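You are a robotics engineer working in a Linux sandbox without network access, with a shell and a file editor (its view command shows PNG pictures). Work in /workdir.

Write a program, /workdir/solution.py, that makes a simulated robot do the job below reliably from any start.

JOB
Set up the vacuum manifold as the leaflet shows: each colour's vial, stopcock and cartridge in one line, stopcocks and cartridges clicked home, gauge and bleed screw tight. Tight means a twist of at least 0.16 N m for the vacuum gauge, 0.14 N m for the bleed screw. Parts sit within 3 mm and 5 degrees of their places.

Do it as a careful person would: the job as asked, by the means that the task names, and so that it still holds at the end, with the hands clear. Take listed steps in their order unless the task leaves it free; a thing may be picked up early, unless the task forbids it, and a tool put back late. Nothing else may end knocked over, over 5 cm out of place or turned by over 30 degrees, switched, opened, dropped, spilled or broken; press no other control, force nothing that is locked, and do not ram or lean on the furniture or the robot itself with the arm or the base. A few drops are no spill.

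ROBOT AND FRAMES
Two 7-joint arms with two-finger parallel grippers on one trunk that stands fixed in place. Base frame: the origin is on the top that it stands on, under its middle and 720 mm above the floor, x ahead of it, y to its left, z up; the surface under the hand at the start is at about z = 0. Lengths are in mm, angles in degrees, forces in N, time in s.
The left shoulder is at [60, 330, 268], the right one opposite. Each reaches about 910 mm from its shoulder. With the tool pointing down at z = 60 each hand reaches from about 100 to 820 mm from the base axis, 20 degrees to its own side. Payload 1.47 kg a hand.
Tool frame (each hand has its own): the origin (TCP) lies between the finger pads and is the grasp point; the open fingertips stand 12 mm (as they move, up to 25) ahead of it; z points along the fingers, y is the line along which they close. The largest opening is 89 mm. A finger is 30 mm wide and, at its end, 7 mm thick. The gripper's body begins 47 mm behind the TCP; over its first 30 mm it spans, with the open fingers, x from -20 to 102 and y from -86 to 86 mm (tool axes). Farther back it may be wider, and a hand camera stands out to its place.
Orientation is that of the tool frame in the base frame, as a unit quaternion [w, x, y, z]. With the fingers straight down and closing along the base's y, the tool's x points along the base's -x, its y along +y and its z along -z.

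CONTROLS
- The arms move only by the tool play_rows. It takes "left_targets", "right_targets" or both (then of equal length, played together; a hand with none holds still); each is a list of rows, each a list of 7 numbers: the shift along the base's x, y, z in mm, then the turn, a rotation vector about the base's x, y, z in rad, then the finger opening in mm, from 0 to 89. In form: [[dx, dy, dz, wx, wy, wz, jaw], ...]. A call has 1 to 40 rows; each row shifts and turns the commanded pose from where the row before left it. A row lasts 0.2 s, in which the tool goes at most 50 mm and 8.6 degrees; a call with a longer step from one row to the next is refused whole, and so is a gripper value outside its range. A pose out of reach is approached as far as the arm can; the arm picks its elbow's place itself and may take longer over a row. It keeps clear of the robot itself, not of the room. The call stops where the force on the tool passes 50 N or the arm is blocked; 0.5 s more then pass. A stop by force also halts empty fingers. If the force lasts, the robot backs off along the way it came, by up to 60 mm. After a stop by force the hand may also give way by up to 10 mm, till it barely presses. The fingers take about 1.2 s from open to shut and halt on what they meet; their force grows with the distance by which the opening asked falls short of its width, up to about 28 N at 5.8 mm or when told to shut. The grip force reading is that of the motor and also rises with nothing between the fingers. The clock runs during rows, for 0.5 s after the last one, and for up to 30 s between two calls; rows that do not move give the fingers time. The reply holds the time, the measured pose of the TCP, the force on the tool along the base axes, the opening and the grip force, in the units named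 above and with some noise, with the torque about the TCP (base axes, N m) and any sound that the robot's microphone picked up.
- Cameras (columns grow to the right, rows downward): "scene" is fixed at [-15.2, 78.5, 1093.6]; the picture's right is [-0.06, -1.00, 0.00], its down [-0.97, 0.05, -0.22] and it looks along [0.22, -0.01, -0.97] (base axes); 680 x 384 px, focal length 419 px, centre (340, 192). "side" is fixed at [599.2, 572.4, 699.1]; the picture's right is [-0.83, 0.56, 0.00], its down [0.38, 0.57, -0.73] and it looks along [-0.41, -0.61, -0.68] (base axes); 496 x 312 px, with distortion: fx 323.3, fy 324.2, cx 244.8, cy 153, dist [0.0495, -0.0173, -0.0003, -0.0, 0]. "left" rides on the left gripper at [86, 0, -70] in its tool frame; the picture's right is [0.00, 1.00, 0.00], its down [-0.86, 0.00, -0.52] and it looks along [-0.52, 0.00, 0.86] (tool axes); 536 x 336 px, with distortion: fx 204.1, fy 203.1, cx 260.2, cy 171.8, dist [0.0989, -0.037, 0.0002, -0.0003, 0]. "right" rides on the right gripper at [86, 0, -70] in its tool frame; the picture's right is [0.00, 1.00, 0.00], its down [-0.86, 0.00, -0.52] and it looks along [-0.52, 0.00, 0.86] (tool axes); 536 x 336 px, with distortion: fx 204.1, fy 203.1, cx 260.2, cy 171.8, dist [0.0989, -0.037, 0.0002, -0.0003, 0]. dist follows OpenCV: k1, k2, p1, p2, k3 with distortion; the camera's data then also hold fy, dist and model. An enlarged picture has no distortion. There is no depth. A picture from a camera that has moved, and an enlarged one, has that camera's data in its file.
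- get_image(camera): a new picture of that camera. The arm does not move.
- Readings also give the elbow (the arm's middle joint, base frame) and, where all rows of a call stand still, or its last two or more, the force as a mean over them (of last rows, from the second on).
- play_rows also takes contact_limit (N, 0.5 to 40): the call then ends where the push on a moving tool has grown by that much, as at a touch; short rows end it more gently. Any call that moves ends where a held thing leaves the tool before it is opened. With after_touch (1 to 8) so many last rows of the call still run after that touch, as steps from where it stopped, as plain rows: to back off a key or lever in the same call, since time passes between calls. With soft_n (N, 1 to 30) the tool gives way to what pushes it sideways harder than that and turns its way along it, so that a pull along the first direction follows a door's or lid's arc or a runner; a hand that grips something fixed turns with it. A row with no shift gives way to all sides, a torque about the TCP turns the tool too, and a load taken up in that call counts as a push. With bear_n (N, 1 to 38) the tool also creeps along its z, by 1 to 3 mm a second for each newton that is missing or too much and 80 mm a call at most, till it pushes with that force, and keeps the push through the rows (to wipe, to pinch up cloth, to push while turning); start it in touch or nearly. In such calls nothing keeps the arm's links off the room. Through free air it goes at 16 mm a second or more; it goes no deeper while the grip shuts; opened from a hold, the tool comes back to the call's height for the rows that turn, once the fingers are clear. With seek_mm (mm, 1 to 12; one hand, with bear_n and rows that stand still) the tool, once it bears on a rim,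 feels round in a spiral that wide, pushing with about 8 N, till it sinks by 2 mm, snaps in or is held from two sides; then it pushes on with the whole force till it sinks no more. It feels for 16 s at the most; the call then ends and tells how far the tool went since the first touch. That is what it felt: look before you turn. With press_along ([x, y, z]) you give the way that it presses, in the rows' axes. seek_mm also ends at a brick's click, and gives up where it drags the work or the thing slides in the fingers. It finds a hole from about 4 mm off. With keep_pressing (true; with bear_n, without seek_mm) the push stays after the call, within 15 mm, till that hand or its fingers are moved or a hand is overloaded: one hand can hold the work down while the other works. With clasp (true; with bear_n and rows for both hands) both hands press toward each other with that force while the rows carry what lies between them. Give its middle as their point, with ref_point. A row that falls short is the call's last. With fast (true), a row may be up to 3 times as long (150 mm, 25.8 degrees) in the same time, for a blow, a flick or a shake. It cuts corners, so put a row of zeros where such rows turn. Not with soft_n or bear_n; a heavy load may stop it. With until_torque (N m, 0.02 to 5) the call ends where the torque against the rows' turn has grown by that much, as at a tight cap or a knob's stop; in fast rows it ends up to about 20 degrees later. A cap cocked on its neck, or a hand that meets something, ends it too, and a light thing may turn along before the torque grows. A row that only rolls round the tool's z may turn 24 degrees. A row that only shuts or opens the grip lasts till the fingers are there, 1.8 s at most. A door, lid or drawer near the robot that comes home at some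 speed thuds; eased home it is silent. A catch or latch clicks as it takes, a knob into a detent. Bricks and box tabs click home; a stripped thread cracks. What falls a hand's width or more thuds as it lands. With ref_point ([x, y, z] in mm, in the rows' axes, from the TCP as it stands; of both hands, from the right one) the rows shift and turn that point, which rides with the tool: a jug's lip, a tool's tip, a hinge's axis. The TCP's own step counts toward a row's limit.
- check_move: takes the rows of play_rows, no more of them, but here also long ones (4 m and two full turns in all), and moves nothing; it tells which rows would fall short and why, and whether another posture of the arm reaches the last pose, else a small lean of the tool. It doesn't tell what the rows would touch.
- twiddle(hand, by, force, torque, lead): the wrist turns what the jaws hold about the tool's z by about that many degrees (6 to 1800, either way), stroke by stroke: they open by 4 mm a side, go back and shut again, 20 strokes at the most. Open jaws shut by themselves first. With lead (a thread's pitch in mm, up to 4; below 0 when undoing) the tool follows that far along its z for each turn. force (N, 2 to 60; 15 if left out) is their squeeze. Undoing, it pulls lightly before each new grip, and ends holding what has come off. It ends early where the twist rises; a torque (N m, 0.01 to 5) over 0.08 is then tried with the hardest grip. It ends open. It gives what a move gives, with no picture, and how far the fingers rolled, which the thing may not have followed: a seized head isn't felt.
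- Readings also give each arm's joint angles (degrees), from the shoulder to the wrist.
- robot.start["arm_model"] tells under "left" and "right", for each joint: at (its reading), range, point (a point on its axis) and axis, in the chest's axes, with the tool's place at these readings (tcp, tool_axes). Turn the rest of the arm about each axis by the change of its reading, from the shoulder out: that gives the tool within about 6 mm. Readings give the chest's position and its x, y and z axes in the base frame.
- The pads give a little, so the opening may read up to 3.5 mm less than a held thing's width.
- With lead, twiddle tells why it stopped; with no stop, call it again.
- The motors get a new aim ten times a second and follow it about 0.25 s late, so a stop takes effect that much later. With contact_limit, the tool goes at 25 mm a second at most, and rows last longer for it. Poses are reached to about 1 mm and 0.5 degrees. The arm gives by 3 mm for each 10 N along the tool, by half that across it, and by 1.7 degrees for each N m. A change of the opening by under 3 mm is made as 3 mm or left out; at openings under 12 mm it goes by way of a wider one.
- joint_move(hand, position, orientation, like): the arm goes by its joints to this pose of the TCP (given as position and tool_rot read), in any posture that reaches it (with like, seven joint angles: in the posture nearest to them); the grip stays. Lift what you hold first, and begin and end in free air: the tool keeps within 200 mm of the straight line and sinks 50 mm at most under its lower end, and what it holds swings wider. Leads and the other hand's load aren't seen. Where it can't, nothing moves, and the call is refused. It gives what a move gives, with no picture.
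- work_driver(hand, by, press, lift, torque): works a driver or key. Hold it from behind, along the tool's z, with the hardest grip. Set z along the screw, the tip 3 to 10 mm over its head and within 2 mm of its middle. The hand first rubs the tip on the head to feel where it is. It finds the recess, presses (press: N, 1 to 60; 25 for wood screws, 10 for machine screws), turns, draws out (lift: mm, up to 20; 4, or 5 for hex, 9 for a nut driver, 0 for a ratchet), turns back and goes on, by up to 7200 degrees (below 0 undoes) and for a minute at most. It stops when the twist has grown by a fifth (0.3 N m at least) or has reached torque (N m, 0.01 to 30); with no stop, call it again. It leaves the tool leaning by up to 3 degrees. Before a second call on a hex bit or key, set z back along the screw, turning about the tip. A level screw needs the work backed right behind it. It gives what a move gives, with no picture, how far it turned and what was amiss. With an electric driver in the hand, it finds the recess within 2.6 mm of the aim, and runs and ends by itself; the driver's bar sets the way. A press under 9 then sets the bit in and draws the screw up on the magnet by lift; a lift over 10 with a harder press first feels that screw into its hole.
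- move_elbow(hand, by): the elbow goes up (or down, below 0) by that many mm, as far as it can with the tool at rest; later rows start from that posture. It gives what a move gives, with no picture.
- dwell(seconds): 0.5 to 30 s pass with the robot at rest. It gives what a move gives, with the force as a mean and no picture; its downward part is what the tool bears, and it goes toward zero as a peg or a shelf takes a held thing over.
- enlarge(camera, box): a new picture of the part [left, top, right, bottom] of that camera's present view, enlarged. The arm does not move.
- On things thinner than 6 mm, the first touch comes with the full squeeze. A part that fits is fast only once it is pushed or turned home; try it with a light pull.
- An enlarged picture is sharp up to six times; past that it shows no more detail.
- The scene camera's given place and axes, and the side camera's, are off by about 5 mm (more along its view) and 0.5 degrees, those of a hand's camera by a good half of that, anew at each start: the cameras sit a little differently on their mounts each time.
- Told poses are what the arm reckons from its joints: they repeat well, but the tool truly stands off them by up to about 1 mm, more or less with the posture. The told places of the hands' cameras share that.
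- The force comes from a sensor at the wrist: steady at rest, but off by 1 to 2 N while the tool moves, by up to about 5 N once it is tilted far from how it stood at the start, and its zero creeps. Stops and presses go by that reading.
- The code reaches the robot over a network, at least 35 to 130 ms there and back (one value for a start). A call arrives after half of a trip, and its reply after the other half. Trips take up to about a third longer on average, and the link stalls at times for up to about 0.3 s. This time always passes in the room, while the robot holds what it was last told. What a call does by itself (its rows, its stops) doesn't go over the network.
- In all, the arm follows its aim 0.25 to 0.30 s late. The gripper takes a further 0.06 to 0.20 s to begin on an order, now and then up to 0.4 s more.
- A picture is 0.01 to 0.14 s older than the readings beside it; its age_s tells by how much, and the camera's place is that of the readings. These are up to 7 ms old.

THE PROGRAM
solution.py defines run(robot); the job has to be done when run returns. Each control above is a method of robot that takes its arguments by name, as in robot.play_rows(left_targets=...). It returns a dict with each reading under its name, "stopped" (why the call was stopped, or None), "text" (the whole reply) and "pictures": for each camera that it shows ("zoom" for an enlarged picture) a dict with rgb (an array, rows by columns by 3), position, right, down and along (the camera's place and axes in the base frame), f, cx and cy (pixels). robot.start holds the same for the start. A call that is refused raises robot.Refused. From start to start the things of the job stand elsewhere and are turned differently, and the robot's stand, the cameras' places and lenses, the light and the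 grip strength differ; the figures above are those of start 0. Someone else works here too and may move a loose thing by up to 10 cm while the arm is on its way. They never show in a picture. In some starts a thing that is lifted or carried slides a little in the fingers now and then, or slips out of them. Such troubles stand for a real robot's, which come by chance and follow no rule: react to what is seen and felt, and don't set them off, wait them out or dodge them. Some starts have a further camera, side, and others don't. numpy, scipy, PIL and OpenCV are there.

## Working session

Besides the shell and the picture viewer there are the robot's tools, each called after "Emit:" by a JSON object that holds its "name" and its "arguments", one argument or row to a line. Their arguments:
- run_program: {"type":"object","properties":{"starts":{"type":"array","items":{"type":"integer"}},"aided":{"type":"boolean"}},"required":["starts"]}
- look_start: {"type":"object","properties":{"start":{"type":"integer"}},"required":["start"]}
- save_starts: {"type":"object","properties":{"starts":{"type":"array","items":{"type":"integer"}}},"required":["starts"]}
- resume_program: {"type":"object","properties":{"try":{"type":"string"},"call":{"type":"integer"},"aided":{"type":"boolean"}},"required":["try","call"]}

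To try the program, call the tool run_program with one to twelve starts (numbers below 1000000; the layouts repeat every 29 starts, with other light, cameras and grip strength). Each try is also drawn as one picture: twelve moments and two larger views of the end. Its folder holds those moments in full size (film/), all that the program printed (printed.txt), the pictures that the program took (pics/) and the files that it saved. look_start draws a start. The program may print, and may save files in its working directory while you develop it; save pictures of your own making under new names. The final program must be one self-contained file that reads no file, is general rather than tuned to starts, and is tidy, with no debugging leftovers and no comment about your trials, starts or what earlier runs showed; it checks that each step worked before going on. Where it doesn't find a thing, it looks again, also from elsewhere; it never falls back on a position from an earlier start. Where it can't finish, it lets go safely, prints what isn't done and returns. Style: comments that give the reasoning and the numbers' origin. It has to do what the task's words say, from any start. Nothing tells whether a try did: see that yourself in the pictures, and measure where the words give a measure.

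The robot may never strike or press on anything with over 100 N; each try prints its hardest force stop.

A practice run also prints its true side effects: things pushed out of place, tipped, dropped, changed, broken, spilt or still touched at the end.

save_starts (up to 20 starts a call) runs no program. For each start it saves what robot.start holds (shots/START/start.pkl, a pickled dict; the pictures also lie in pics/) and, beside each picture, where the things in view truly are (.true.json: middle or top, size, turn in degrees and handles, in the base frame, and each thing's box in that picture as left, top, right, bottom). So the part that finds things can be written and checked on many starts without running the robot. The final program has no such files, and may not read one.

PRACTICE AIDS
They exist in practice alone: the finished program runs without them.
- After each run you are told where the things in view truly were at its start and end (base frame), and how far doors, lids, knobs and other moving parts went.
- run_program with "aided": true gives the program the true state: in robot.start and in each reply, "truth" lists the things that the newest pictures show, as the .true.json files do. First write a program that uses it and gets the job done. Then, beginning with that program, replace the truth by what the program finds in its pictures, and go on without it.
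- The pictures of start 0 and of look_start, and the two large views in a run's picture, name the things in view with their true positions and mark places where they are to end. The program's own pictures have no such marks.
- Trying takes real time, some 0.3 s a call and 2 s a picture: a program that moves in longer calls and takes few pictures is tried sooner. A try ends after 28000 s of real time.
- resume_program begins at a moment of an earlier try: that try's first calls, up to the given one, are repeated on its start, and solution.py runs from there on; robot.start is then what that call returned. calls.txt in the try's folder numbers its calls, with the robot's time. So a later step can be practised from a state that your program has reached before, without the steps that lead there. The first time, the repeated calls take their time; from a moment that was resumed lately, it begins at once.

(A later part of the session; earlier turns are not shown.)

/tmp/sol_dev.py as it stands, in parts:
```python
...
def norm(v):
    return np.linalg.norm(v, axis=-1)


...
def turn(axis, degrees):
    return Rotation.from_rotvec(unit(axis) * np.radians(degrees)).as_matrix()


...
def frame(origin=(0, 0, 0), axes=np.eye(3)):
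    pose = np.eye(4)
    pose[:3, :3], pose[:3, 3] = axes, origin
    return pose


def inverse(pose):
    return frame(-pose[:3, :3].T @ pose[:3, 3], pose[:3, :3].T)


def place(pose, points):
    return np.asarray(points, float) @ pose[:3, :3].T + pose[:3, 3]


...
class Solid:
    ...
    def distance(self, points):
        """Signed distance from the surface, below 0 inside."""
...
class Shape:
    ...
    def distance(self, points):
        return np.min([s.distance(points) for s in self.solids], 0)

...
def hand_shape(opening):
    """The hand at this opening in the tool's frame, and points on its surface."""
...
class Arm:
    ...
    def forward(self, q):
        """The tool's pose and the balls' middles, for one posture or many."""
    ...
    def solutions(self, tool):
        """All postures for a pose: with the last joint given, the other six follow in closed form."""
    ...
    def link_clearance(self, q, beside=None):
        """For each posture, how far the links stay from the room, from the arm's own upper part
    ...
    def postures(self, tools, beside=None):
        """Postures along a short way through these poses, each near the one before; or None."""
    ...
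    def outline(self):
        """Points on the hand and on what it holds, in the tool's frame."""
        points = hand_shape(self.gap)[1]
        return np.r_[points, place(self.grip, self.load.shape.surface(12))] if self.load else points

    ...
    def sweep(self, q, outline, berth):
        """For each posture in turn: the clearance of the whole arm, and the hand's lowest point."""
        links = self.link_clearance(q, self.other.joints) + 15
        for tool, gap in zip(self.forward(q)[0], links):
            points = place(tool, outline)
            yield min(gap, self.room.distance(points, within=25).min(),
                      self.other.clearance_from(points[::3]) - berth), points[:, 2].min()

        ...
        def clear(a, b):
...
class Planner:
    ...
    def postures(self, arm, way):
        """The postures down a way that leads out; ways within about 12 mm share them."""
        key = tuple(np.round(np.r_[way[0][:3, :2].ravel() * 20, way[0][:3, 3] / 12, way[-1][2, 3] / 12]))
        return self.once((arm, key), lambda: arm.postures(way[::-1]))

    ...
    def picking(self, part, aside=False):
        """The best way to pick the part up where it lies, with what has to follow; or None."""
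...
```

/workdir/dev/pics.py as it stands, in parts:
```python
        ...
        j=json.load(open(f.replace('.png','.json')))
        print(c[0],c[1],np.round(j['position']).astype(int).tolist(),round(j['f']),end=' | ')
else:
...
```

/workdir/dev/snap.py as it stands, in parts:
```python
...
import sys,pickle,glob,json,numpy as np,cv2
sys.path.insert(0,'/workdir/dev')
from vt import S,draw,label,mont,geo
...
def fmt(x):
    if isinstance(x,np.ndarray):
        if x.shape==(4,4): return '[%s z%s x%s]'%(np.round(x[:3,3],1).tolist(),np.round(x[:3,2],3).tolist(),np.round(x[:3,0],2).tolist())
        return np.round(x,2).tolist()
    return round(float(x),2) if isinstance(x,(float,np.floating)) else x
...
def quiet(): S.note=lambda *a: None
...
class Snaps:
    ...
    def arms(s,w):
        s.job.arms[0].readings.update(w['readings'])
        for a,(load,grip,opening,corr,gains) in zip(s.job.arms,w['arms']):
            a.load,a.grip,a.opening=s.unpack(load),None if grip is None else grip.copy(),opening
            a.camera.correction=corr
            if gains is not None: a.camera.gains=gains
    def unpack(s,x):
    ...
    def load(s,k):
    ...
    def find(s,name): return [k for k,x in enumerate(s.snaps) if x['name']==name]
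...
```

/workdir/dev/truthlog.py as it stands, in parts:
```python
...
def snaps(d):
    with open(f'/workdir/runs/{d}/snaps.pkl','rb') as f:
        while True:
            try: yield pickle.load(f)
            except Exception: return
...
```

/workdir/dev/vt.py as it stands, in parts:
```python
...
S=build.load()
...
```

View /workdir/view/a.png

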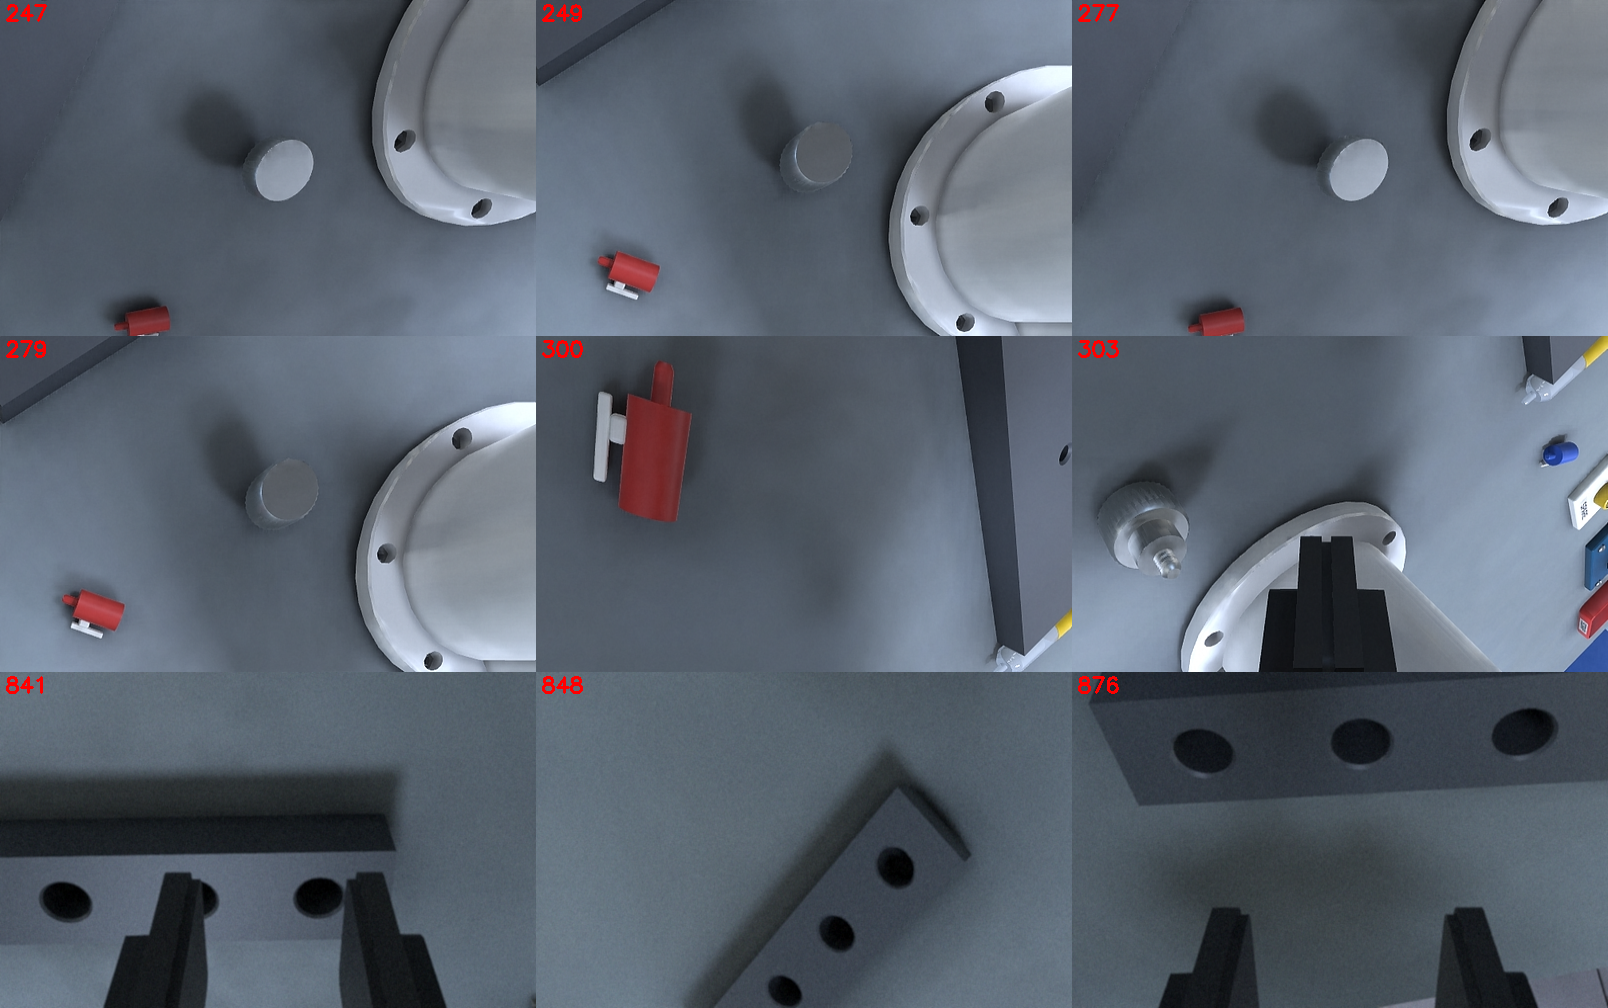

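View /workdir/runs/034_start310/film.png

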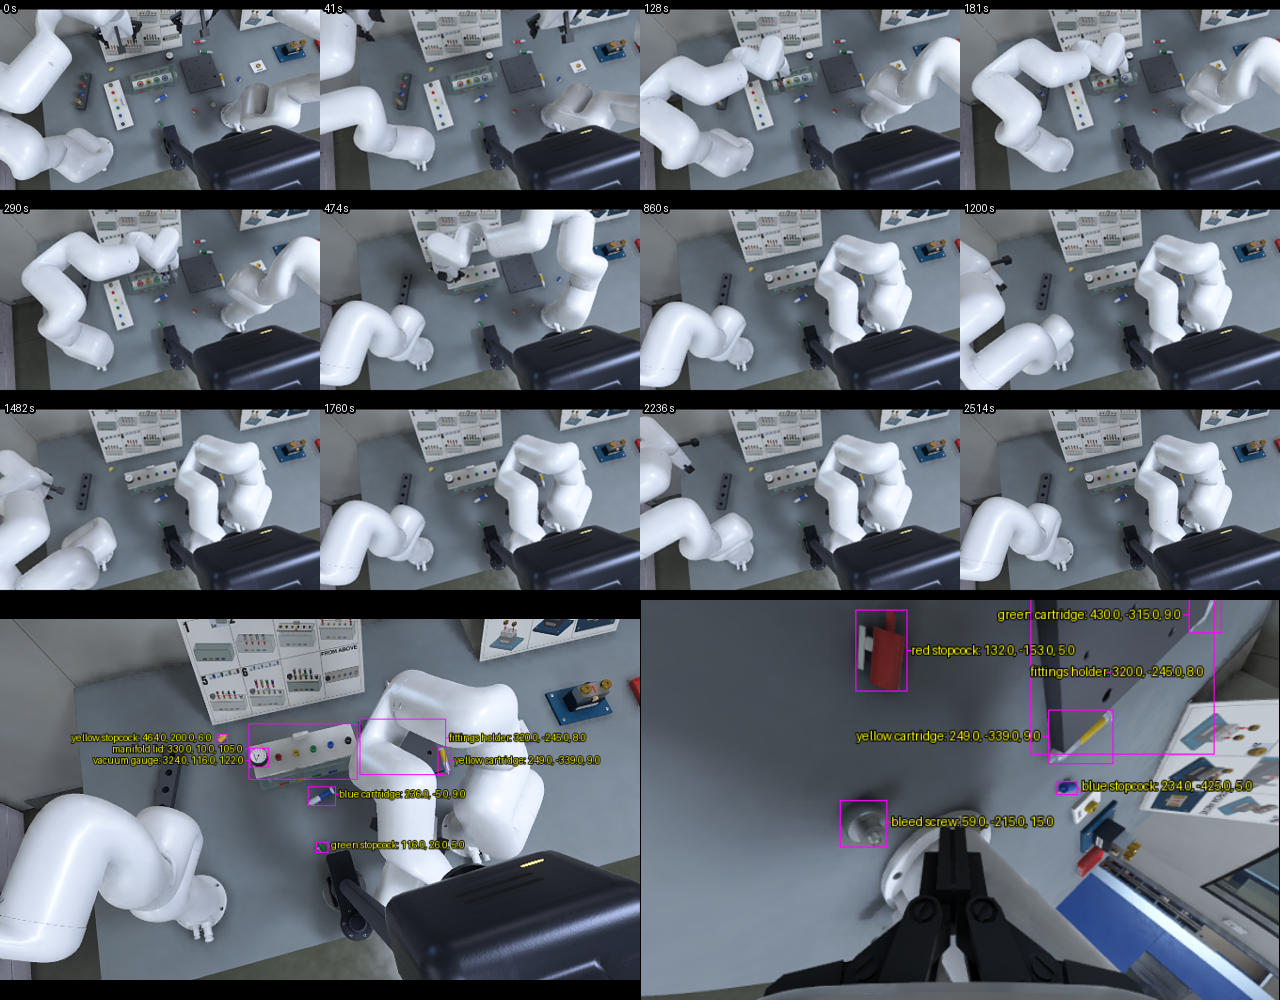

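```bash
cd /workdir && grep -a -h -B3 "check_move" runs/03[23]_*/log.txt runs/029_*/log.txt | grep -a "check_move\|PICK\|SET \|joint" | cut -c1-520 | grep -a -B1 "check_move" | grep -av "^--" | tail -44
```

```text
   . right check_move ['right hand would fall short: row 7, 8 (row 7: the arm would meet the other arm; short by 18.0 mm and 0.0 degrees; no clear posture reaches the last pose from here; it does with the tool turned by [0.0, 15.0, 0.0] degrees about the base axes)']
   . right check_move ['right hand would fall short: row 7, 8 (row 7: the arm would meet the other arm; short by 18.0 mm and 0.0 degrees; no clear posture reaches the last pose from here; it does with the tool turned by [0.0, 15.0, 0.0] degrees about the base axes)']
   . right check_move ['right hand would fall short: row 7, 8 (row 7: the arm would meet the other arm; short by 18.0 mm and 0.0 degrees; no clear posture reaches the last pose from here; it does with the tool turned by [0.0, 15.0, 0.0] degrees about the base axes)']
   . right check_move ['right hand would fall short: row 7, 8 (row 7: the arm would meet the other arm; short by 18.0 mm and 0.0 degrees; no clear posture reaches the last pose from here; it does with the tool turned by [0.0, 15.0, 0.0] degrees about the base axes)']
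   . right check_move ['right hand would fall short: row 7, 8 (row 7: the arm would meet the other arm; short by 18.0 mm and 0.0 degrees; no clear posture reaches the last pose from here; it does with the tool turned by [0.0, 15.0, 0.0] degrees about the base axes)']
   . right check_move ['right hand would fall short: row 7, 8 (row 7: the arm would meet the other arm; short by 18.0 mm and 0.0 degrees; no clear posture reaches the last pose from here; it does with the tool turned by [0.0, 15.0, 0.0] degrees about the base axes)']
   . right check_move ['right hand would fall short: row 7, 8 (row 7: the arm would meet the other arm; short by 18.0 mm and 0.0 degrees; no clear posture reaches the last pose from here; it does with the tool turned by [0.0, 15.0, 0.0] degrees about the base axes)']
   . right check_move ['right hand would fall short: row 7, 8 (row 7: the arm would meet the other arm; short by 18.0 mm and 0.0 degrees; no clear posture reaches the last pose from here; it does with the tool turned by [0.0, 15.0, 0.0] degrees about the base axes)']
   . right check_move ['right hand would fall short: row 7, 8 (row 7: the arm would meet the other arm; short by 18.0 mm and 0.0 degrees; no clear posture reaches the last pose from here; it does with the tool turned by [0.0, 15.0, 0.0] degrees about the base axes)']
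   . right check_move ['right hand would fall short: row 7, 8 (row 7: the arm would meet the other arm; short by 18.0 mm and 0.0 degrees; no clear posture reaches the last pose from here; it does with the tool turned by [0.0, 15.0, 0.0] degrees about the base axes)']
   . right check_move ['right hand would fall short: row 7, 8 (row 7: the arm would meet the other arm; short by 18.0 mm and 0.0 degrees; no clear posture reaches the last pose from here; it does with the tool turned by [0.0, 15.0, 0.0] degrees about the base axes)']
   . right check_move ['right hand would fall short: row 7, 8 (row 7: the arm would meet the other arm; short by 18.0 mm and 0.0 degrees; no clear posture reaches the last pose from here; it does with the tool turned by [0.0, 15.0, 0.0] degrees about the base axes)']
   . right check_move ['right hand would fall short: row 7, 8 (row 7: the arm would meet the other arm; short by 18.0 mm and 0.0 degrees; no clear posture reaches the last pose from here; it does with the tool turned by [0.0, 15.0, 0.0] degrees about the base axes)']
   . right check_move ['right hand would fall short: row 7, 8 (row 7: the arm would meet the other arm; short by 18.0 mm and 0.0 degrees; no clear posture reaches the last pose from here; it does with the tool turned by [0.0, 15.0, 0.0] degrees about the base axes)']
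   . right check_move ['right hand would fall short: row 7, 8 (row 7: the arm would meet the other arm; short by 18.0 mm and 0.0 degrees; no clear posture reaches the last pose from here; it does with the tool turned by [0.0, 15.0, 0.0] degrees about the base axes)']
   . right check_move ['right hand would fall short: row 7, 8 (row 7: the arm would meet the other arm; short by 18.0 mm and 0.0 degrees; no clear posture reaches the last pose from here; it does with the tool turned by [0.0, 15.0, 0.0] degrees about the base axes)']
   . right check_move ['right hand would fall short: row 7, 8 (row 7: the arm would meet the other arm; short by 18.0 mm and 0.0 degrees; no clear posture reaches the last pose from here; it does with the tool turned by [0.0, 15.0, 0.0] degrees about the base axes)']
   . right check_move ['right hand would fall short: row 7, 8 (row 7: the arm would meet the other arm; short by 18.0 mm and 0.0 degrees; no clear posture reaches the last pose from here; it does with the tool turned by [0.0, 15.0, 0.0] degrees about the base axes)']
   . right check_move ['right hand would fall short: row 7, 8 (row 7: the arm would meet the other arm; short by 18.0 mm and 0.0 degrees; no clear posture reaches the last pose from here; it does with the tool turned by [0.0, 15.0, 0.0] degrees about the base axes)']
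   . right check_move ['right hand would fall short: row 7, 8 (row 7: the arm would meet the other arm; short by 18.0 mm and 0.0 degrees; no clear posture reaches the last pose from here; it does with the tool turned by [0.0, 15.0, 0.0] degrees about the base axes)']
   . right check_move ['right hand would fall short: row 7, 8 (row 7: the arm would meet the other arm; short by 18.0 mm and 0.0 degrees; no clear posture reaches the last pose from here; it does with the tool turned by [0.0, 15.0, 0.0] degrees about the base axes)']
   . right check_move ['right hand would fall short: row 7, 8 (row 7: the arm would meet the other arm; short by 18.0 mm and 0.0 degrees; no clear posture reaches the last pose from here; it does with the tool turned by [0.0, 15.0, 0.0] degrees about the base axes)']
   . right check_move ['right hand would fall short: row 7, 8 (row 7: the arm would meet the other arm; short by 18.0 mm and 0.0 degrees; no clear posture reaches the last pose from here; it does with the tool turned by [0.0, 15.0, 0.0] degrees about the base axes)']
   . right check_move ['right hand would fall short: row 7, 8 (row 7: the arm would meet the other arm; short by 18.0 mm and 0.0 degrees; no clear posture reaches the last pose from here; it does with the tool turned by [0.0, 15.0, 0.0] degrees about the base axes)']
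   . right check_move ['right hand would fall short: row 7, 8 (row 7: the arm would meet the other arm; short by 18.0 mm and 0.0 degrees; no clear posture reaches the last pose from here; it does with the tool turned by [0.0, 15.0, 0.0] degrees about the base axes)']
   . right check_move ['right hand would fall short: row 7, 8 (row 7: the arm would meet the other arm; short by 18.0 mm and 0.0 degrees; no clear posture reaches the last pose from here; it does with the tool turned by [0.0, 15.0, 0.0] degrees about the base axes)']
   . right check_move ['right hand would fall short: row 7, 8 (row 7: the arm would meet the other arm; short by 18.0 mm and 0.0 degrees; no clear posture reaches the last pose from here; it does with the tool turned by [0.0, 15.0, 0.0] degrees about the base axes)']
   . right check_move ['right hand would fall short: row 7, 8 (row 7: the arm would meet the other arm; short by 18.0 mm and 0.0 degrees; no clear posture reaches the last pose from here; it does with the tool turned by [0.0, 15.0, 0.0] degrees about the base axes)']
   . right check_move ['right hand would fall short: row 7, 8 (row 7: the arm would meet the other arm; short by 18.0 mm and 0.0 degrees; no clear posture reaches the last pose from here; it does with the tool turned by [0.0, 15.0, 0.0] degrees about the base axes)']
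   . right check_move ['right hand would fall short: row 7, 8 (row 7: the arm would meet the other arm; short by 18.0 mm and 0.0 degrees; no clear posture reaches the last pose from here; it does with the tool turned by [0.0, 15.0, 0.0] degrees about the base axes)']
   . right check_move ['right hand would fall short: row 7, 8 (row 7: the arm would meet the other arm; short by 18.0 mm and 0.0 degrees; no clear posture reaches the last pose from here; it does with the tool turned by [0.0, 15.0, 0.0] degrees about the base axes)']
   . right check_move ['right hand would fall short: row 7, 8 (row 7: the arm would meet the other arm; short by 18.0 mm and 0.0 degrees; no clear posture reaches the last pose from here; it does with the tool turned by [0.0, 15.0, 0.0] degrees about the base axes)']
   . right check_move ['right hand would fall short: row 7, 8 (row 7: the arm would meet the other arm; short by 18.0 mm and 0.0 degrees; no clear posture reaches the last pose from here; it does with the tool turned by [0.0, 15.0, 0.0] degrees about the base axes)']
   . right check_move ['right hand would fall short: row 7, 8 (row 7: the arm would meet the other arm; short by 18.0 mm and 0.0 degrees; no clear posture reaches the last pose from here; it does with the tool turned by [0.0, 15.0, 0.0] degrees about the base axes)']
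   . right check_move ['right hand would fall short: row 7, 8 (row 7: the arm would meet the other arm; short by 18.0 mm and 0.0 degrees; no clear posture reaches the last pose from here; it does with the tool turned by [0.0, 15.0, 0.0] degrees about the base axes)']
   . right check_move ['right hand would fall short: row 7, 8 (row 7: the arm would meet the other arm; short by 18.0 mm and 0.0 degrees; no clear posture reaches the last pose from here; it does with the tool turned by [0.0, 15.0, 0.0] degrees about the base axes)']
   . right check_move ['right hand would fall short: row 7, 8 (row 7: the arm would meet the other arm; short by 18.0 mm and 0.0 degrees; no clear posture reaches the last pose from here; it does with the tool turned by [0.0, 15.0, 0.0] degrees about the base axes)']
   . right check_move ['right hand would fall short: row 7, 8 (row 7: the arm would meet the other arm; short by 18.0 mm and 0.0 degrees; no clear posture reaches the last pose from here; it does with the tool turned by [0.0, 15.0, 0.0] degrees about the base axes)']
   . right check_move ['right hand would fall short: row 7, 8 (row 7: the arm would meet the other arm; short by 18.0 mm and 0.0 degrees; no clear posture reaches the last pose from here; it does with the tool turned by [0.0, 15.0, 0.0] degrees about the base axes)']
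   . right check_move ['right hand would fall short: row 7, 8 (row 7: the arm would meet the other arm; short by 18.0 mm and 0.0 degrees; no clear posture reaches the last pose from here; it does with the tool turned by [0.0, 15.0, 0.0] degrees about the base axes)']
   . right check_move ['right hand would fall short: row 7, 8 (row 7: the arm would meet the other arm; short by 18.0 mm and 0.0 degrees; no clear posture reaches the last pose from here; it does with the tool turned by [0.0, 15.0, 0.0] degrees about the base axes)']
   . right check_move ['right hand would fall short: row 7, 8 (row 7: the arm would meet the other arm; short by 18.0 mm and 0.0 degrees; no clear posture reaches the last pose from here; it does with the tool turned by [0.0, 15.0, 0.0] degrees about the base axes)']
   . right check_move ['right hand would fall short: row 7, 8 (row 7: the arm would meet the other arm; short by 18.0 mm and 0.0 degrees; no clear posture reaches the last pose from here; it does with the tool turned by [0.0, 15.0, 0.0] degrees about the base axes)']
   . right check_move ['right hand would fall short: row 7, 8 (row 7: the arm would meet the other arm; short by 18.0 mm and 0.0 degrees; no clear posture reaches the last pose from here; it does with the tool turned by [0.0, 15.0, 0.0] degrees about the base axes)']
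```

```bash
cd /workdir && for f in runs/03[23]_*/log.txt runs/029_*/log.txt; do grep -a "check_move" $f | sed -E 's/; no clear.*//; s/; short by.*//; s/.*short: //' | sort | uniq -c | sed "s#^#$(dirname $f | cut -d/ -f2) #"; done | cut -c1-170 | head -30; grep -a -B4 "check_move" runs/033_start194/log.txt | cut -c1-330 | head -12; grep -a "PICK bleed" runs/033_start194/log.txt runs/029_start165/log.txt | cut -c1-250
```

```text
032_start184       1 row 2 (row 2: the arm would meet the other arm
032_start184       1 row 3, 4, 5, 6, 7, 8 (row 3: the arm would meet the other arm
032_start184       4 row 8 (row 8: the arm would meet the other arm
032_start190       1 row 1 (row 1: joint 7 at its end (1 is at the shoulder)
032_start191       4 row 7, 8 (row 7: the arm would meet the other arm
032_start191       6 row 8 (row 8: the arm would meet the other arm
033_start193       1 row 1 (row 1: joint 7 at its end (1 is at the shoulder)
033_start194       2 row 2 (row 2: the arm would meet the robot's body
033_start220       1 row 1 (row 1: joint 7 at its end (1 is at the shoulder)
029_start146       2 row 8 (row 8: the arm would meet the other arm
029_start147       5 row 7, 8 (row 7: the arm would meet the other arm
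029_start147       5 row 8 (row 8: the arm would meet the other arm
029_start165       5 row 7, 8 (row 7: the arm would meet the other arm
029_start169       1 row 1, 2 (row 1: the arm would meet the robot's body
029_start173     120 row 6, 7, 8 (row 6: the arm would meet the other arm
029_start173     120 row 7, 8 (row 7: the arm would meet the other arm
REFUSED right [6.0, -35.0, 37.0, 155.0, -121.0, -34.0, 145.0] [-23.0, -36.0, 47.0, 154.0, -157.0, -67.0, 148.0] [147.91, -234.49, 166.72] [-0.17, -0.12, -0.98] other [57.0, -10.0, 8.0, 100.0, 1.0, 91.0, 109.0]
   . 504.1 #260 r play_  [148.1, -234.5, 167.4] F [-0.4, 0.0, 0.1] gap 37.6 
REFUSED right [3.0, -25.0, 31.0, 152.0, -167.0, -62.0, 167.0] [-28.0, -28.0, 57.0, 158.0, -154.0, -53.0, 150.0] [147.91, -234.49, 106.72] [-0.17, -0.12, -0.98] other [57.0, -10.0, 8.0, 100.0, 1.0, 91.0, 109.0]
   . 506.6 #263 r play_  [147.5, -234.0, 106.3] F [-0.4, 0.1, 0.2] gap 37.6 
   . right check_move ["right hand would fall short: row 2 (row 2: the arm would meet the robot's body; short by 9.0 mm and 0.0 degrees; another posture of the arm reaches the last pose)"]
--
REFUSED right [10.0, -37.0, 39.0, 155.0, -120.0, -34.0, 129.0] [-15.0, -38.0, 48.0, 154.0, -158.0, -66.0, 130.0] [141.72, -229.14, 166.72] [-0.1, -0.18, -0.98] other [57.0, -10.0, 8.0, 100.0, 1.0, 91.0, 109.0]
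   . 555.4 #279 r play_  [141.6, -229.1, 166.4] F [-0.6, -0.1, -0.2] gap 37.6 
REFUSED right [6.0, -27.0, 36.0, 152.0, -168.0, -62.0, 149.0] [-20.0, -30.0, 59.0, 158.0, -155.0, -53.0, 132.0] [141.72, -229.14, 106.72] [-0.1, -0.18, -0.98] other [57.0, -10.0, 8.0, 100.0, 1.0, 91.0, 109.0]
   . 558.0 #282 r play_  [141.4, -228.9, 107.0] F [-0.3, -0.1, 0.4] gap 37.6 
   . right check_move ["right hand would fall short: row 2 (row 2: the arm would meet the robot's body; short by 7.0 mm and 0.0 degrees; another posture of the arm reaches the last pose)"]
runs/033_start194/log.txt:PICK bleed screw right set in cost 4.18 tool [[136.8, -242.2, 43.1] z[-0.17, -0.119, -0.978] x[0.8, 0.56, -0.21]] w 23.6 37.6 grip [[5.8, 0.0, 42.9] z[-0.208, -0.0, -0.978] x[0.69, 0.71, -0.15]] pic #253 err [0.2, -0.1, 0.2]
runs/033_start194/log.txt:PICK bleed screw right set in cost 4.26 tool [[135.5, -241.2, 43.1] z[-0.095, -0.185, -0.978] x[0.45, 0.87, -0.21]] w 23.6 37.6 grip [[5.8, 0.0, 42.9] z[-0.208, -0.0, -0.978] x[0.69, 0.71, -0.15]] pic #272 err [0.1, -0.0, 0.
runs/033_start194/log.txt:PICK bleed screw right pass cost 5.16 tool [[99.3, -184.1, 29.5] z[-0.207, 0.014, -0.978] x[0.98, -0.07, -0.21]] w 15.2 29.2 grip [[-0.9, -0.0, 18.0] z[-0.978, -0.0, 0.208] x[0.0, 1.0, 0.0]] pic #309 err [-0.5, -0.7, 0.0] ti
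runs/029_start165/log.txt:PICK bleed screw right lay aside cost 10.38 tool [[137.3, -234.2, 42.4] z[-0.227, -0.629, -0.743] x[0.25, 0.7, -0.67]] w 23.56 37.56 grip [[20.7, 0.0, 38.4] z[-0.669, 0.0, -0.743] x[0.19, 0.97, -0.17]] pic #253 err [-0.2, 0.
runs/029_start165/log.txt:PICK bleed screw right lay aside cost 8.2 tool [[161.7, 149.8, 26.7] z[-0.0, -0.0, -1.0] x[1.0, -0.02, 0.0]] w 23.6 37.6 grip [[-15.9, 0.0, 23.7] z[0.891, 0.0, -0.454] x[0.0, -1.0, 0.0]] pic #485 err [0.0, -0.2, -0.2] tilt 6
runs/029_start165/log.txt:PICK bleed screw right lay aside cost 8.2 tool [[162.9, 148.8, 26.6] z[0.0, -0.0, -1.0] x[-1.0, 0.0, 0.0]] w 23.6 37.6 grip [[-15.9, -0.0, 23.7] z[0.891, 0.0, -0.454] x[-0.0, -1.0, -0.0]] pic #516 err [0.5, -0.2, -0.2] tilt 
runs/029_start165/log.txt:PICK bleed screw right set in cost 0.13 tool [[363.2, -724.1, 43.5] z[-0.0, -0.0, -1.0] x[0.37, -0.93, 0.0]] w 23.56 37.56 grip [[-0.0, 0.0, 43.5] z[0.0, 0.0, -1.0] x[0.5, -0.87, 0.0]] pic #929 err [199.2, -874.1, 5.0] tilt 
runs/029_start165/log.txt:PICK bleed screw right lay aside cost 8.2 tool [[161.6, 149.7, 26.6] z[0.0, -0.0, -1.0] x[-1.0, 0.02, 0.0]] w 23.6 37.6 grip [[-15.9, -0.0, 23.7] z[0.891, 0.0, -0.454] x[0.0, -1.0, 0.0]] pic #1127 err [0.2, -0.3, -0.2] tilt 
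```

```bash
cd /workdir && grep -a -n "picking took\|raking took\|RAKE\|SETBACK" runs/033_start194/log.txt | sed -n 5,16p | cut -c1-300; cat > /tmp/r1.py <<'E'
import sys,re; sys.path.insert(0,'/workdir/dev')
from snap import *
quiet()
R=Snaps('033_start194')
k=[k for k in R.find('picking') if R.unpack(R.snaps[k]['args'])[0].kind=='bleed'][0]
f,a,kw=R.load(k); P=R.job.planner; part=a[0]
def detail(arm,q):
    tool,balls=arm.forward(q[None]); 
    room=arm.room.distance(balls,(arm.base,arm.load),100)-arm.RADII
    column=arm.base.distance(balls[:,6:])-arm.RADII[6:]
    ends=tool[:,None,:3,3]+arm.ENDS@tool[:,:3,:3].transpose(0,2,1)
    lower,radii=np.concatenate([balls[:,7:],ends],1),np.r_[arm.RADII[7:],arm.END_RADII]
    own=S.norm(lower[:,:,None]-balls[:,None,:3])-radii[:,None]-arm.RADII[:3]
    return 'room',room.min().round(),'col',column[0].round().tolist(),'own',own[0].min(1).round().tolist()
for n in range(8):
    P.known.clear(); t=time.time() if 0 else 0
    p=P.picking(part)
    if p is None: break
    q=P.postures(p.arm,p.way)
    print(p.arm.name,p.use,round(p.cost,1),'z',p.way[0][:3,2].round(2),'x',p.way[0][:3,0].round(2),np.degrees(q[-1]).round(),*detail(p.arm,q[-1]))
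    P.failures+=[(part,p.arm,p.way[0])]*3
E
timeout 400 python /tmp/r1.py
```

```text
253:@42 picking took 0.5
304:@51 picking took 0.4
360:@62 picking took 46.7
371:SETBACK the right arm can't reach all the way
383:@64 picking took 44.5
394:SETBACK the right arm can't reach all the way
406:@66 picking took 47.9
407:@67 raking took 10.9
408:RAKE bleed screw right cost 3.59 [[181.3, -257.9, 26.4] z[0.406, -0.406, -0.819] x[0.71, 0.71, 0.0]] [[128.7, -238.7, 26.4] z[0.406, -0.406, -0.819] x[0.71, 0.71, 0.0]] [[89.8, -199.8, 26.4] z[0.406, -0.406, -0.819] x[0.71, 0.71, 0.0]]
434:@70 picking took 2.5
532:@89 picking took 0.9
610:@105 picking took 2.7
```

```bash
cd /workdir && cat > /tmp/r2.py <<'E'
import sys,re,os,ast; sys.path.insert(0,'/workdir/dev')
from snap import *
quiet()
R=Snaps('033_start194'); R.load(62); arms=dict(zip(('left','right'),R.job.arms))
for t in R.job.room.things[4:]: t.pose=None
def detail(arm,q):
    tool,balls=arm.forward(q[None]); 
    column=arm.base.distance(balls[:,6:])-arm.RADII[6:]
    ends=tool[:,None,:3,3]+arm.ENDS@tool[:,:3,:3].transpose(0,2,1)
    lower,radii=np.concatenate([balls[:,7:],ends],1),np.r_[arm.RADII[7:],arm.END_RADII]
    own=S.norm(lower[:,:,None]-balls[:,None,:3])-radii[:,None]-arm.RADII[:3]
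    hand=arm.base.distance(S.place(tool[0],S.hand_shape(38)[1])).min()
    room=(arm.room.distance(balls,(arm.base,),100)-arm.RADII).min()
    return np.r_[column[0],own[0].min(1),hand,room,tool[0,2,3]]
print('col x5, own x6, hand-col, room, z')
import glob
seen=set()
for f in sorted(glob.glob('/workdir/runs/0[23][2369]_*/log.txt')):
    for l in open(f,errors='ignore'):
        m=re.match(r'REFUSED (\w+) (\[.*?\]) (\[.*?\])',l)
        if m and m[3] not in seen:
            seen.add(m[3]); a=arms[m[1]]; q=np.radians(ast.literal_eval(m[3])); d=detail(a,q)
            if d[:12].min()<25: print(f.split('/')[-2],m[1][0],np.degrees(q).round().astype(int).tolist(),d.round().astype(int).tolist())
acc=[]
for f in sorted(glob.glob('/workdir/runs/0[23][239]_*/snaps.pkl')):
    with open(f,'rb') as g:
        while True:
            try: s=pickle.load(g)
            except Exception: break
            for n,a in arms.items():
                q=np.radians(s['world']['readings'][n+'_joint angles'])*a.signs; acc.append((n,tuple(np.round(q,2))))
acc=set(acc); D=np.array([np.r_[detail(arms[n],np.array(q)),np.degrees(q)] for n,q in acc]); print(len(D))
print('min accepted',D[:,:13].min(0).round()); 
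for i in np.argsort(D[:,:12].min(1))[:14]: print(D[i,14:].round().astype(int).tolist(),D[i,:14].round().astype(int).tolist())
E
timeout 300 python -u /tmp/r2.py | cut -c1-170 | tail -50
```

```text
col x5, own x6, hand-col, room, z
029_start145 r [39, -31, 41, 161, -152, -47, 88] [95, 80, 96, 45, 43, 103, 109, 64, 44, 44, 133, 24, 28, 109]
029_start151 r [-9, -23, 33, 151, -153, -53, -20] [130, 126, 143, 94, 80, 140, 160, 115, 90, 72, 23, 14, 28, 152]
029_start151 r [-5, -22, 32, 151, -153, -51, -16] [130, 126, 144, 93, 82, 140, 160, 114, 91, 77, 32, 20, 28, 148]
029_start157 r [7, -27, 30, 165, -150, -41, 88] [82, 62, 79, 26, 31, 84, 89, 42, 31, 46, 137, 17, 28, 93]
029_start169 l [84, -45, -25, 145, 162, -78, -16] [164, 160, 169, 150, 93, 160, 190, 152, 113, 41, 26, 15, 28, 262]
029_start169 l [84, -45, -25, 145, 162, -78, -88] [164, 160, 169, 150, 93, 160, 190, 152, 113, 41, 109, 15, 28, 262]
029_start173 l [103, -41, -32, 147, 158, -71, -2] [151, 147, 158, 129, 81, 153, 180, 140, 103, 47, 12, 15, 28, 227]
032_start177 r [7, -40, 28, 160, -153, -55, 120] [107, 87, 93, 53, 29, 107, 114, 75, 44, 28, 135, 21, 28, 154]
033_start180 r [-6, -23, 31, 151, -154, -53, -18] [130, 126, 143, 93, 78, 140, 160, 115, 89, 70, 21, 12, 28, 153]
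033_start180 r [-6, -22, 33, 151, -153, -51, -16] [130, 126, 144, 93, 82, 140, 160, 114, 91, 77, 32, 20, 28, 147]
033_start194 r [-23, -36, 47, 154, -157, -67, 148] [119, 112, 127, 91, 54, 130, 145, 113, 69, 22, 126, 20, 28, 166]
033_start194 r [-28, -28, 57, 158, -154, -53, 150] [102, 96, 116, 67, 54, 116, 125, 82, 54, 39, 147, 23, 28, 107]
033_start194 r [-3, -27, 35, 153, -165, -63, 164] [124, 117, 132, 90, 53, 133, 150, 112, 68, 21, 125, 19, 28, 166]
033_start194 r [-15, -38, 48, 154, -158, -66, 130] [119, 112, 127, 90, 54, 130, 145, 112, 69, 22, 126, 20, 28, 165]
033_start194 r [-20, -30, 59, 158, -155, -53, 132] [102, 97, 116, 66, 53, 116, 125, 82, 53, 37, 146, 20, 28, 107]
033_start194 r [-2, -31, 41, 153, -164, -63, 142] [124, 117, 132, 90, 54, 133, 150, 112, 69, 23, 127, 21, 28, 166]
033_start197 l [79, -37, -36, 157, 155, -57, -78] [113, 99, 110, 68, 43, 120, 130, 90, 57, 32, 110, 24, 28, 153]
033_start197 l [71, -38, -29, 151, 161, -65, -86] [138, 128, 138, 103, 59, 140, 160, 121, 81, 33, 106, 23, 28, 200]
033_start197 r [-61, -40, 34, 155, -160, -67, 140] [122, 110, 119, 86, 42, 126, 140, 108, 62, 12, 116, 13, 28, 184]
033_start198 l [86, -46, -28, 151, 160, -72, -94] [141, 132, 138, 114, 61, 140, 160, 127, 83, 23, 105, 9, 28, 224]
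033_start199 r [-95, -28, 42, 163, -152, -43, 100] [87, 72, 90, 37, 38, 93, 99, 52, 37, 45, 142, 24, 28, 91]
033_start202 l [103, -42, -32, 148, 158, -71, -2] [148, 142, 153, 124, 76, 150, 175, 136, 98, 42, 9, 14, 28, 224]
4683
min accepted [78. 54. 60. 18. 26. 76. 80. 34. 26. 14. -3.  3. -0.]
[78, -38, -32, 152, 159, -75, -2] [134, 124, 134, 110, 59, 137, 156, 126, 81, 17, -3, 4, 28, 212]
[-43, -38, 34, 147, -154, -63, -41] [149, 145, 157, 119, 84, 153, 179, 134, 105, 68, 1, 8, 28, 210]
[83, -16, -43, 159, 159, -46, -6] [97, 92, 114, 57, 47, 111, 118, 69, 46, 41, 26, 3, 28, 93]
[-45, -26, 44, 160, -148, -38, -41] [97, 87, 105, 54, 62, 108, 115, 67, 61, 77, 48, 3, 28, 92]
[-7, -42, 27, 142, -162, -78, -76] [174, 173, 185, 163, 108, 171, 206, 163, 128, 58, 22, 6, 28, 270]
[-36, -26, 23, 160, -169, -50, 160] [100, 83, 98, 43, 27, 105, 112, 64, 31, 14, 124, 7, 28, 125]
[97, -36, -29, 151, 162, -72, 91] [138, 129, 140, 112, 61, 141, 162, 128, 84, 21, 7, 8, 28, 211]
[100, -37, -30, 151, 160, -73, 93] [138, 129, 140, 113, 62, 141, 162, 128, 85, 22, 7, 9, 28, 212]
[-7, -35, 35, 156, -157, -56, -77] [115, 102, 113, 69, 45, 122, 133, 91, 58, 33, 10, 8, 28, 153]
[60, -33, -19, 158, 167, -54, -106] [114, 95, 104, 56, 28, 116, 124, 78, 42, 16, 104, 8, 28, 153]
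[-40, -19, 28, 164, -150, -42, -139] [81, 67, 88, 34, 34, 87, 92, 45, 33, 46, 104, 9, 28, 86]
[-17, -39, 32, 159, -156, -58, 17] [107, 90, 98, 57, 29, 111, 118, 79, 44, 18, 22, 9, 28, 153]
[121, -33, -93, 160, 143, -46, -127] [97, 101, 113, 72, 52, 105, 112, 71, 59, 66, 175, 9, 28, 42]
[119, -33, -91, 160, 143, -47, -128] [96, 100, 113, 72, 52, 105, 112, 72, 57, 62, 172, 10, 28, 47]
```

```bash
cd /workdir && sed -n 408,424p runs/033_start194/log.txt | cut -c1-230; cat > /tmp/r3.py <<'E'
import sys,re,os,ast,time; sys.path.insert(0,'/workdir/dev')
from snap import *
from scipy.spatial.transform import Rotation as Ro
quiet()
R=Snaps('033_start194'); R.load(67); L,A=R.job.arms
files=sorted(glob.glob('/workdir/runs/034_start310/pics/*_zoom.png'),key=lambda f:int(f.split('/')[-1].split('_')[0]))
enl=[l.split() for l in open('/workdir/runs/034_start310/calls.txt') if 'enlarge' in l]
j=json.load(open(dict(zip([int(c[0]) for c in enl],files))[299].replace('.png','.json')))
cam=S.frame(j['position'],Ro.from_matrix(np.array([j['right'],j['down'],j['along']]).T).as_matrix())
tool=cam@S.inverse(S.frame(S.CAMERA_PLACE,S.turn(S.Y,-31.2)@S.turn(S.Z,90))); print(fmt(tool))
part=[p for p in R.job.scout.parts if p.kind=='bleed'][0]; part.pose=None
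A.readings.update(right_position=tool[:3,3],right_tool_rot=np.roll(Ro.from_matrix(tool[:3,:3]).as_quat(),1),right_finger_gap=0.0)
Q=A.solutions(tool); c=A.link_clearance(Q); print(len(Q))
pickle.dump((tool,Q),open('/tmp/stuck.pkl','wb'))
for q,g in list(zip(Q,c))[::max(len(Q)//14,1)]:
    print(np.degrees(q).round().astype(int).tolist(),g.round(),[round(float(x)) for x in next(A.sweep(q[None],A.outline(),10))], 'elbow',A.forward(q)[1][3].round())
E
timeout 200 python -u /tmp/r3.py
```

```text
RAKE bleed screw right cost 3.59 [[181.3, -257.9, 26.4] z[0.406, -0.406, -0.819] x[0.71, 0.71, 0.0]] [[128.7, -238.7, 26.4] z[0.406, -0.406, -0.819] x[0.71, 0.71, 0.0]] [[89.8, -199.8, 26.4] z[0.406, -0.406, -0.819] x[0.71, 0.71, 
   . 600.2 #292 r play_  [86.0, -89.9, 144.2] F [-0.5, -0.2, 0.1] gap 0.0 
   . 603.2 #293 r joint {'dq': 1.9} [163.9, -32.4, 175.2] F [-0.4, -0.3, 0.0] gap 0.0 
   . 606.4 #294 r joint {'dq': 1.7} [127.4, 124.8, 188.1] F [-0.6, 0.5, 0.1] gap 0.0 
   . 609.6 #295 r joint {'dq': 5.8} [154.7, -231.6, 140.5] F [-0.6, -0.3, 0.2] gap 0.0 
   . 610.7 #296 r joint {'dq': 2.0} [155.3, -231.5, 80.0] F [-0.5, -0.1, 0.2] gap 0.0 
   . 611.7 #298 r play_  [154.4, -231.6, 80.0] F [-0.6, -0.5, 0.1] gap 0.0 
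   . 616.4 #299 r play_ {'contact_limit': 4} [181.7, -257.6, 25.7] F [-0.6, -0.3, 0.0] gap 0.0 
   . 620.7 #300 r play_ {'contact_limit': 6} [128.6, -239.1, 26.5] F [-0.3, -0.3, 0.1] gap 0.0 
   . 625.0 #301 r play_ {'contact_limit': 6} [89.7, -199.3, 26.7] F [-0.5, 0.0, 0.1] gap 0.0 
   . 627.0 #302 r play_  [89.8, -199.6, 82.1] F [-0.5, -0.4, 0.1] gap 0.0 
   . 630.1 #303 r joint {'dq': 0.8} [147.4, -165.6, 175.4] F [-0.3, -0.2, 0.2] gap 0.0 
   . 632.4 #304 r joint {'dq': 0.9} [211.0, 67.9, 147.5] F [-0.5, 0.1, 0.6] gap 0.0 
   . 634.7 #305 r joint {'dq': 1.7} [273.6, -91.7, 181.1] F [-0.2, -0.2, 0.1] gap 0.0 
   . 636.1 #306 r joint {'dq': 0.2} [197.3, -135.3, 179.1] F [-0.2, 0.0, 0.1] gap 0.0 
   . 638.2 #308 r joint {'dq': 0.4} [25.0, -91.7, 179.4] F [-0.4, -0.4, 0.3] gap 0.0 
@68 locate
[[80.4, -209.0, 83.5] z[0.382, -0.456, -0.804] x[0.59, 0.79, -0.17]]
103
[-143, 110, -93, 163, 54, 115, -16] 23.0 [25, 57] elbow [-192. -456.  171.]
[-140, 84, -97, 166, 46, 96, -2] 23.0 [25, 57] elbow [-195. -479.  303.]
[-6, 70, 106, 164, -52, 108, 102] 23.0 [25, 57] elbow [ 334. -310.  383.]
[1, 95, 101, 161, -57, 128, 116] 23.0 [25, 57] elbow [ 352. -274.  252.]
[169, 32, -69, 147, -168, -53, -152] -33.0 [-18, 57] elbow [-100. -248.  505.]
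[99, 15, 12, 147, 163, -55, -110] -38.0 [-23, 57] elbow [  29. -209.  538.]
[66, 20, 49, 149, 153, -58, -96] -25.0 [-10, 57] elbow [  79. -191.  530.]
[50, 31, 68, 150, 144, -64, -82] -8.0 [7, 57] elbow [ 133. -170.  508.]
[42, 46, 79, 153, 136, -73, -68] 9.0 [24, 57] elbow [ 189. -147.  464.]
[38, 65, 85, 155, 128, -86, -54] 20.0 [25, 57] elbow [ 240. -126.  389.]
[-9, -37, 107, 147, -164, -54, -158] -25.0 [-10, 57] elbow [-117. -252.  494.]
[-81, -15, -168, 147, 163, -55, -110] -38.0 [-23, 57] elbow [  29. -209.  538.]
[-114, -20, -131, 149, 153, -58, -96] -25.0 [-10, 57] elbow [  79. -191.  530.]
[-130, -31, -112, 150, 144, -64, -82] -8.0 [7, 57] elbow [ 133. -170.  508.]
[-138, -46, -101, 153, 136, -73, -68] 9.0 [24, 57] elbow [ 189. -147.  464.]
```

```bash
cd /workdir && wc -l dev/src/*.py && cat dev/ed.py && cat dev/build.py && diff -r dev/src dev/src_034 && echo same
```

```text
   111 dev/src/01_base.py
   239 dev/src/02_shapes.py
   210 dev/src/03_vision.py
   481 dev/src/04_robot.py
   577 dev/src/05_scout.py
   375 dev/src/06_plan.py
   389 dev/src/07_job.py
   105 dev/src/09_dev.py
  2487 total
def sub(f,a,b,n=1):
    import glob
    p=glob.glob('/workdir/dev/src/'+f+'*')[0]; s=open(p).read()
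    assert s.count(a)>=1,(f,a)
    assert n==0 or s.count(a)==n,(f,a,s.count(a))
    open(p,'w').write(s.replace(a,b))
"""build.py [final] [extra files...] -> /workdir/solution.py"""
import sys,glob,re
def source(final=False,extra=(),upto=None):
    out=[]
    for f in sorted(glob.glob('/workdir/dev/src/*.py'))+list(extra):
        if upto and f.split('/')[-1][:2].isdigit() and int(f.split('/')[-1][:2])>upto: continue
        out.append(open(f).read())
    s=''.join(out)
    if final:
        s=re.sub(r'(?ms)^[ ]*# DEV<.*?# DEV>\n','',s)
        s=re.sub(r'(?m)^.*# DEV$\n','',s)
        s=re.sub(r'\n{4,}','\n\n\n',s).rstrip()+'\n'
    return s
def load(upto=None):
    import types
    src=source(upto=upto); open('/tmp/sol_dev.py','w').write(src)
    m=types.ModuleType('sol'); exec(compile(src,'/tmp/sol_dev.py','exec'),m.__dict__); return m
if __name__=='__main__':
    a=sys.argv[1:]; final='final' in a
    open('/workdir/solution.py','w').write(source(final,[x for x in a if x!='final']))
same
```

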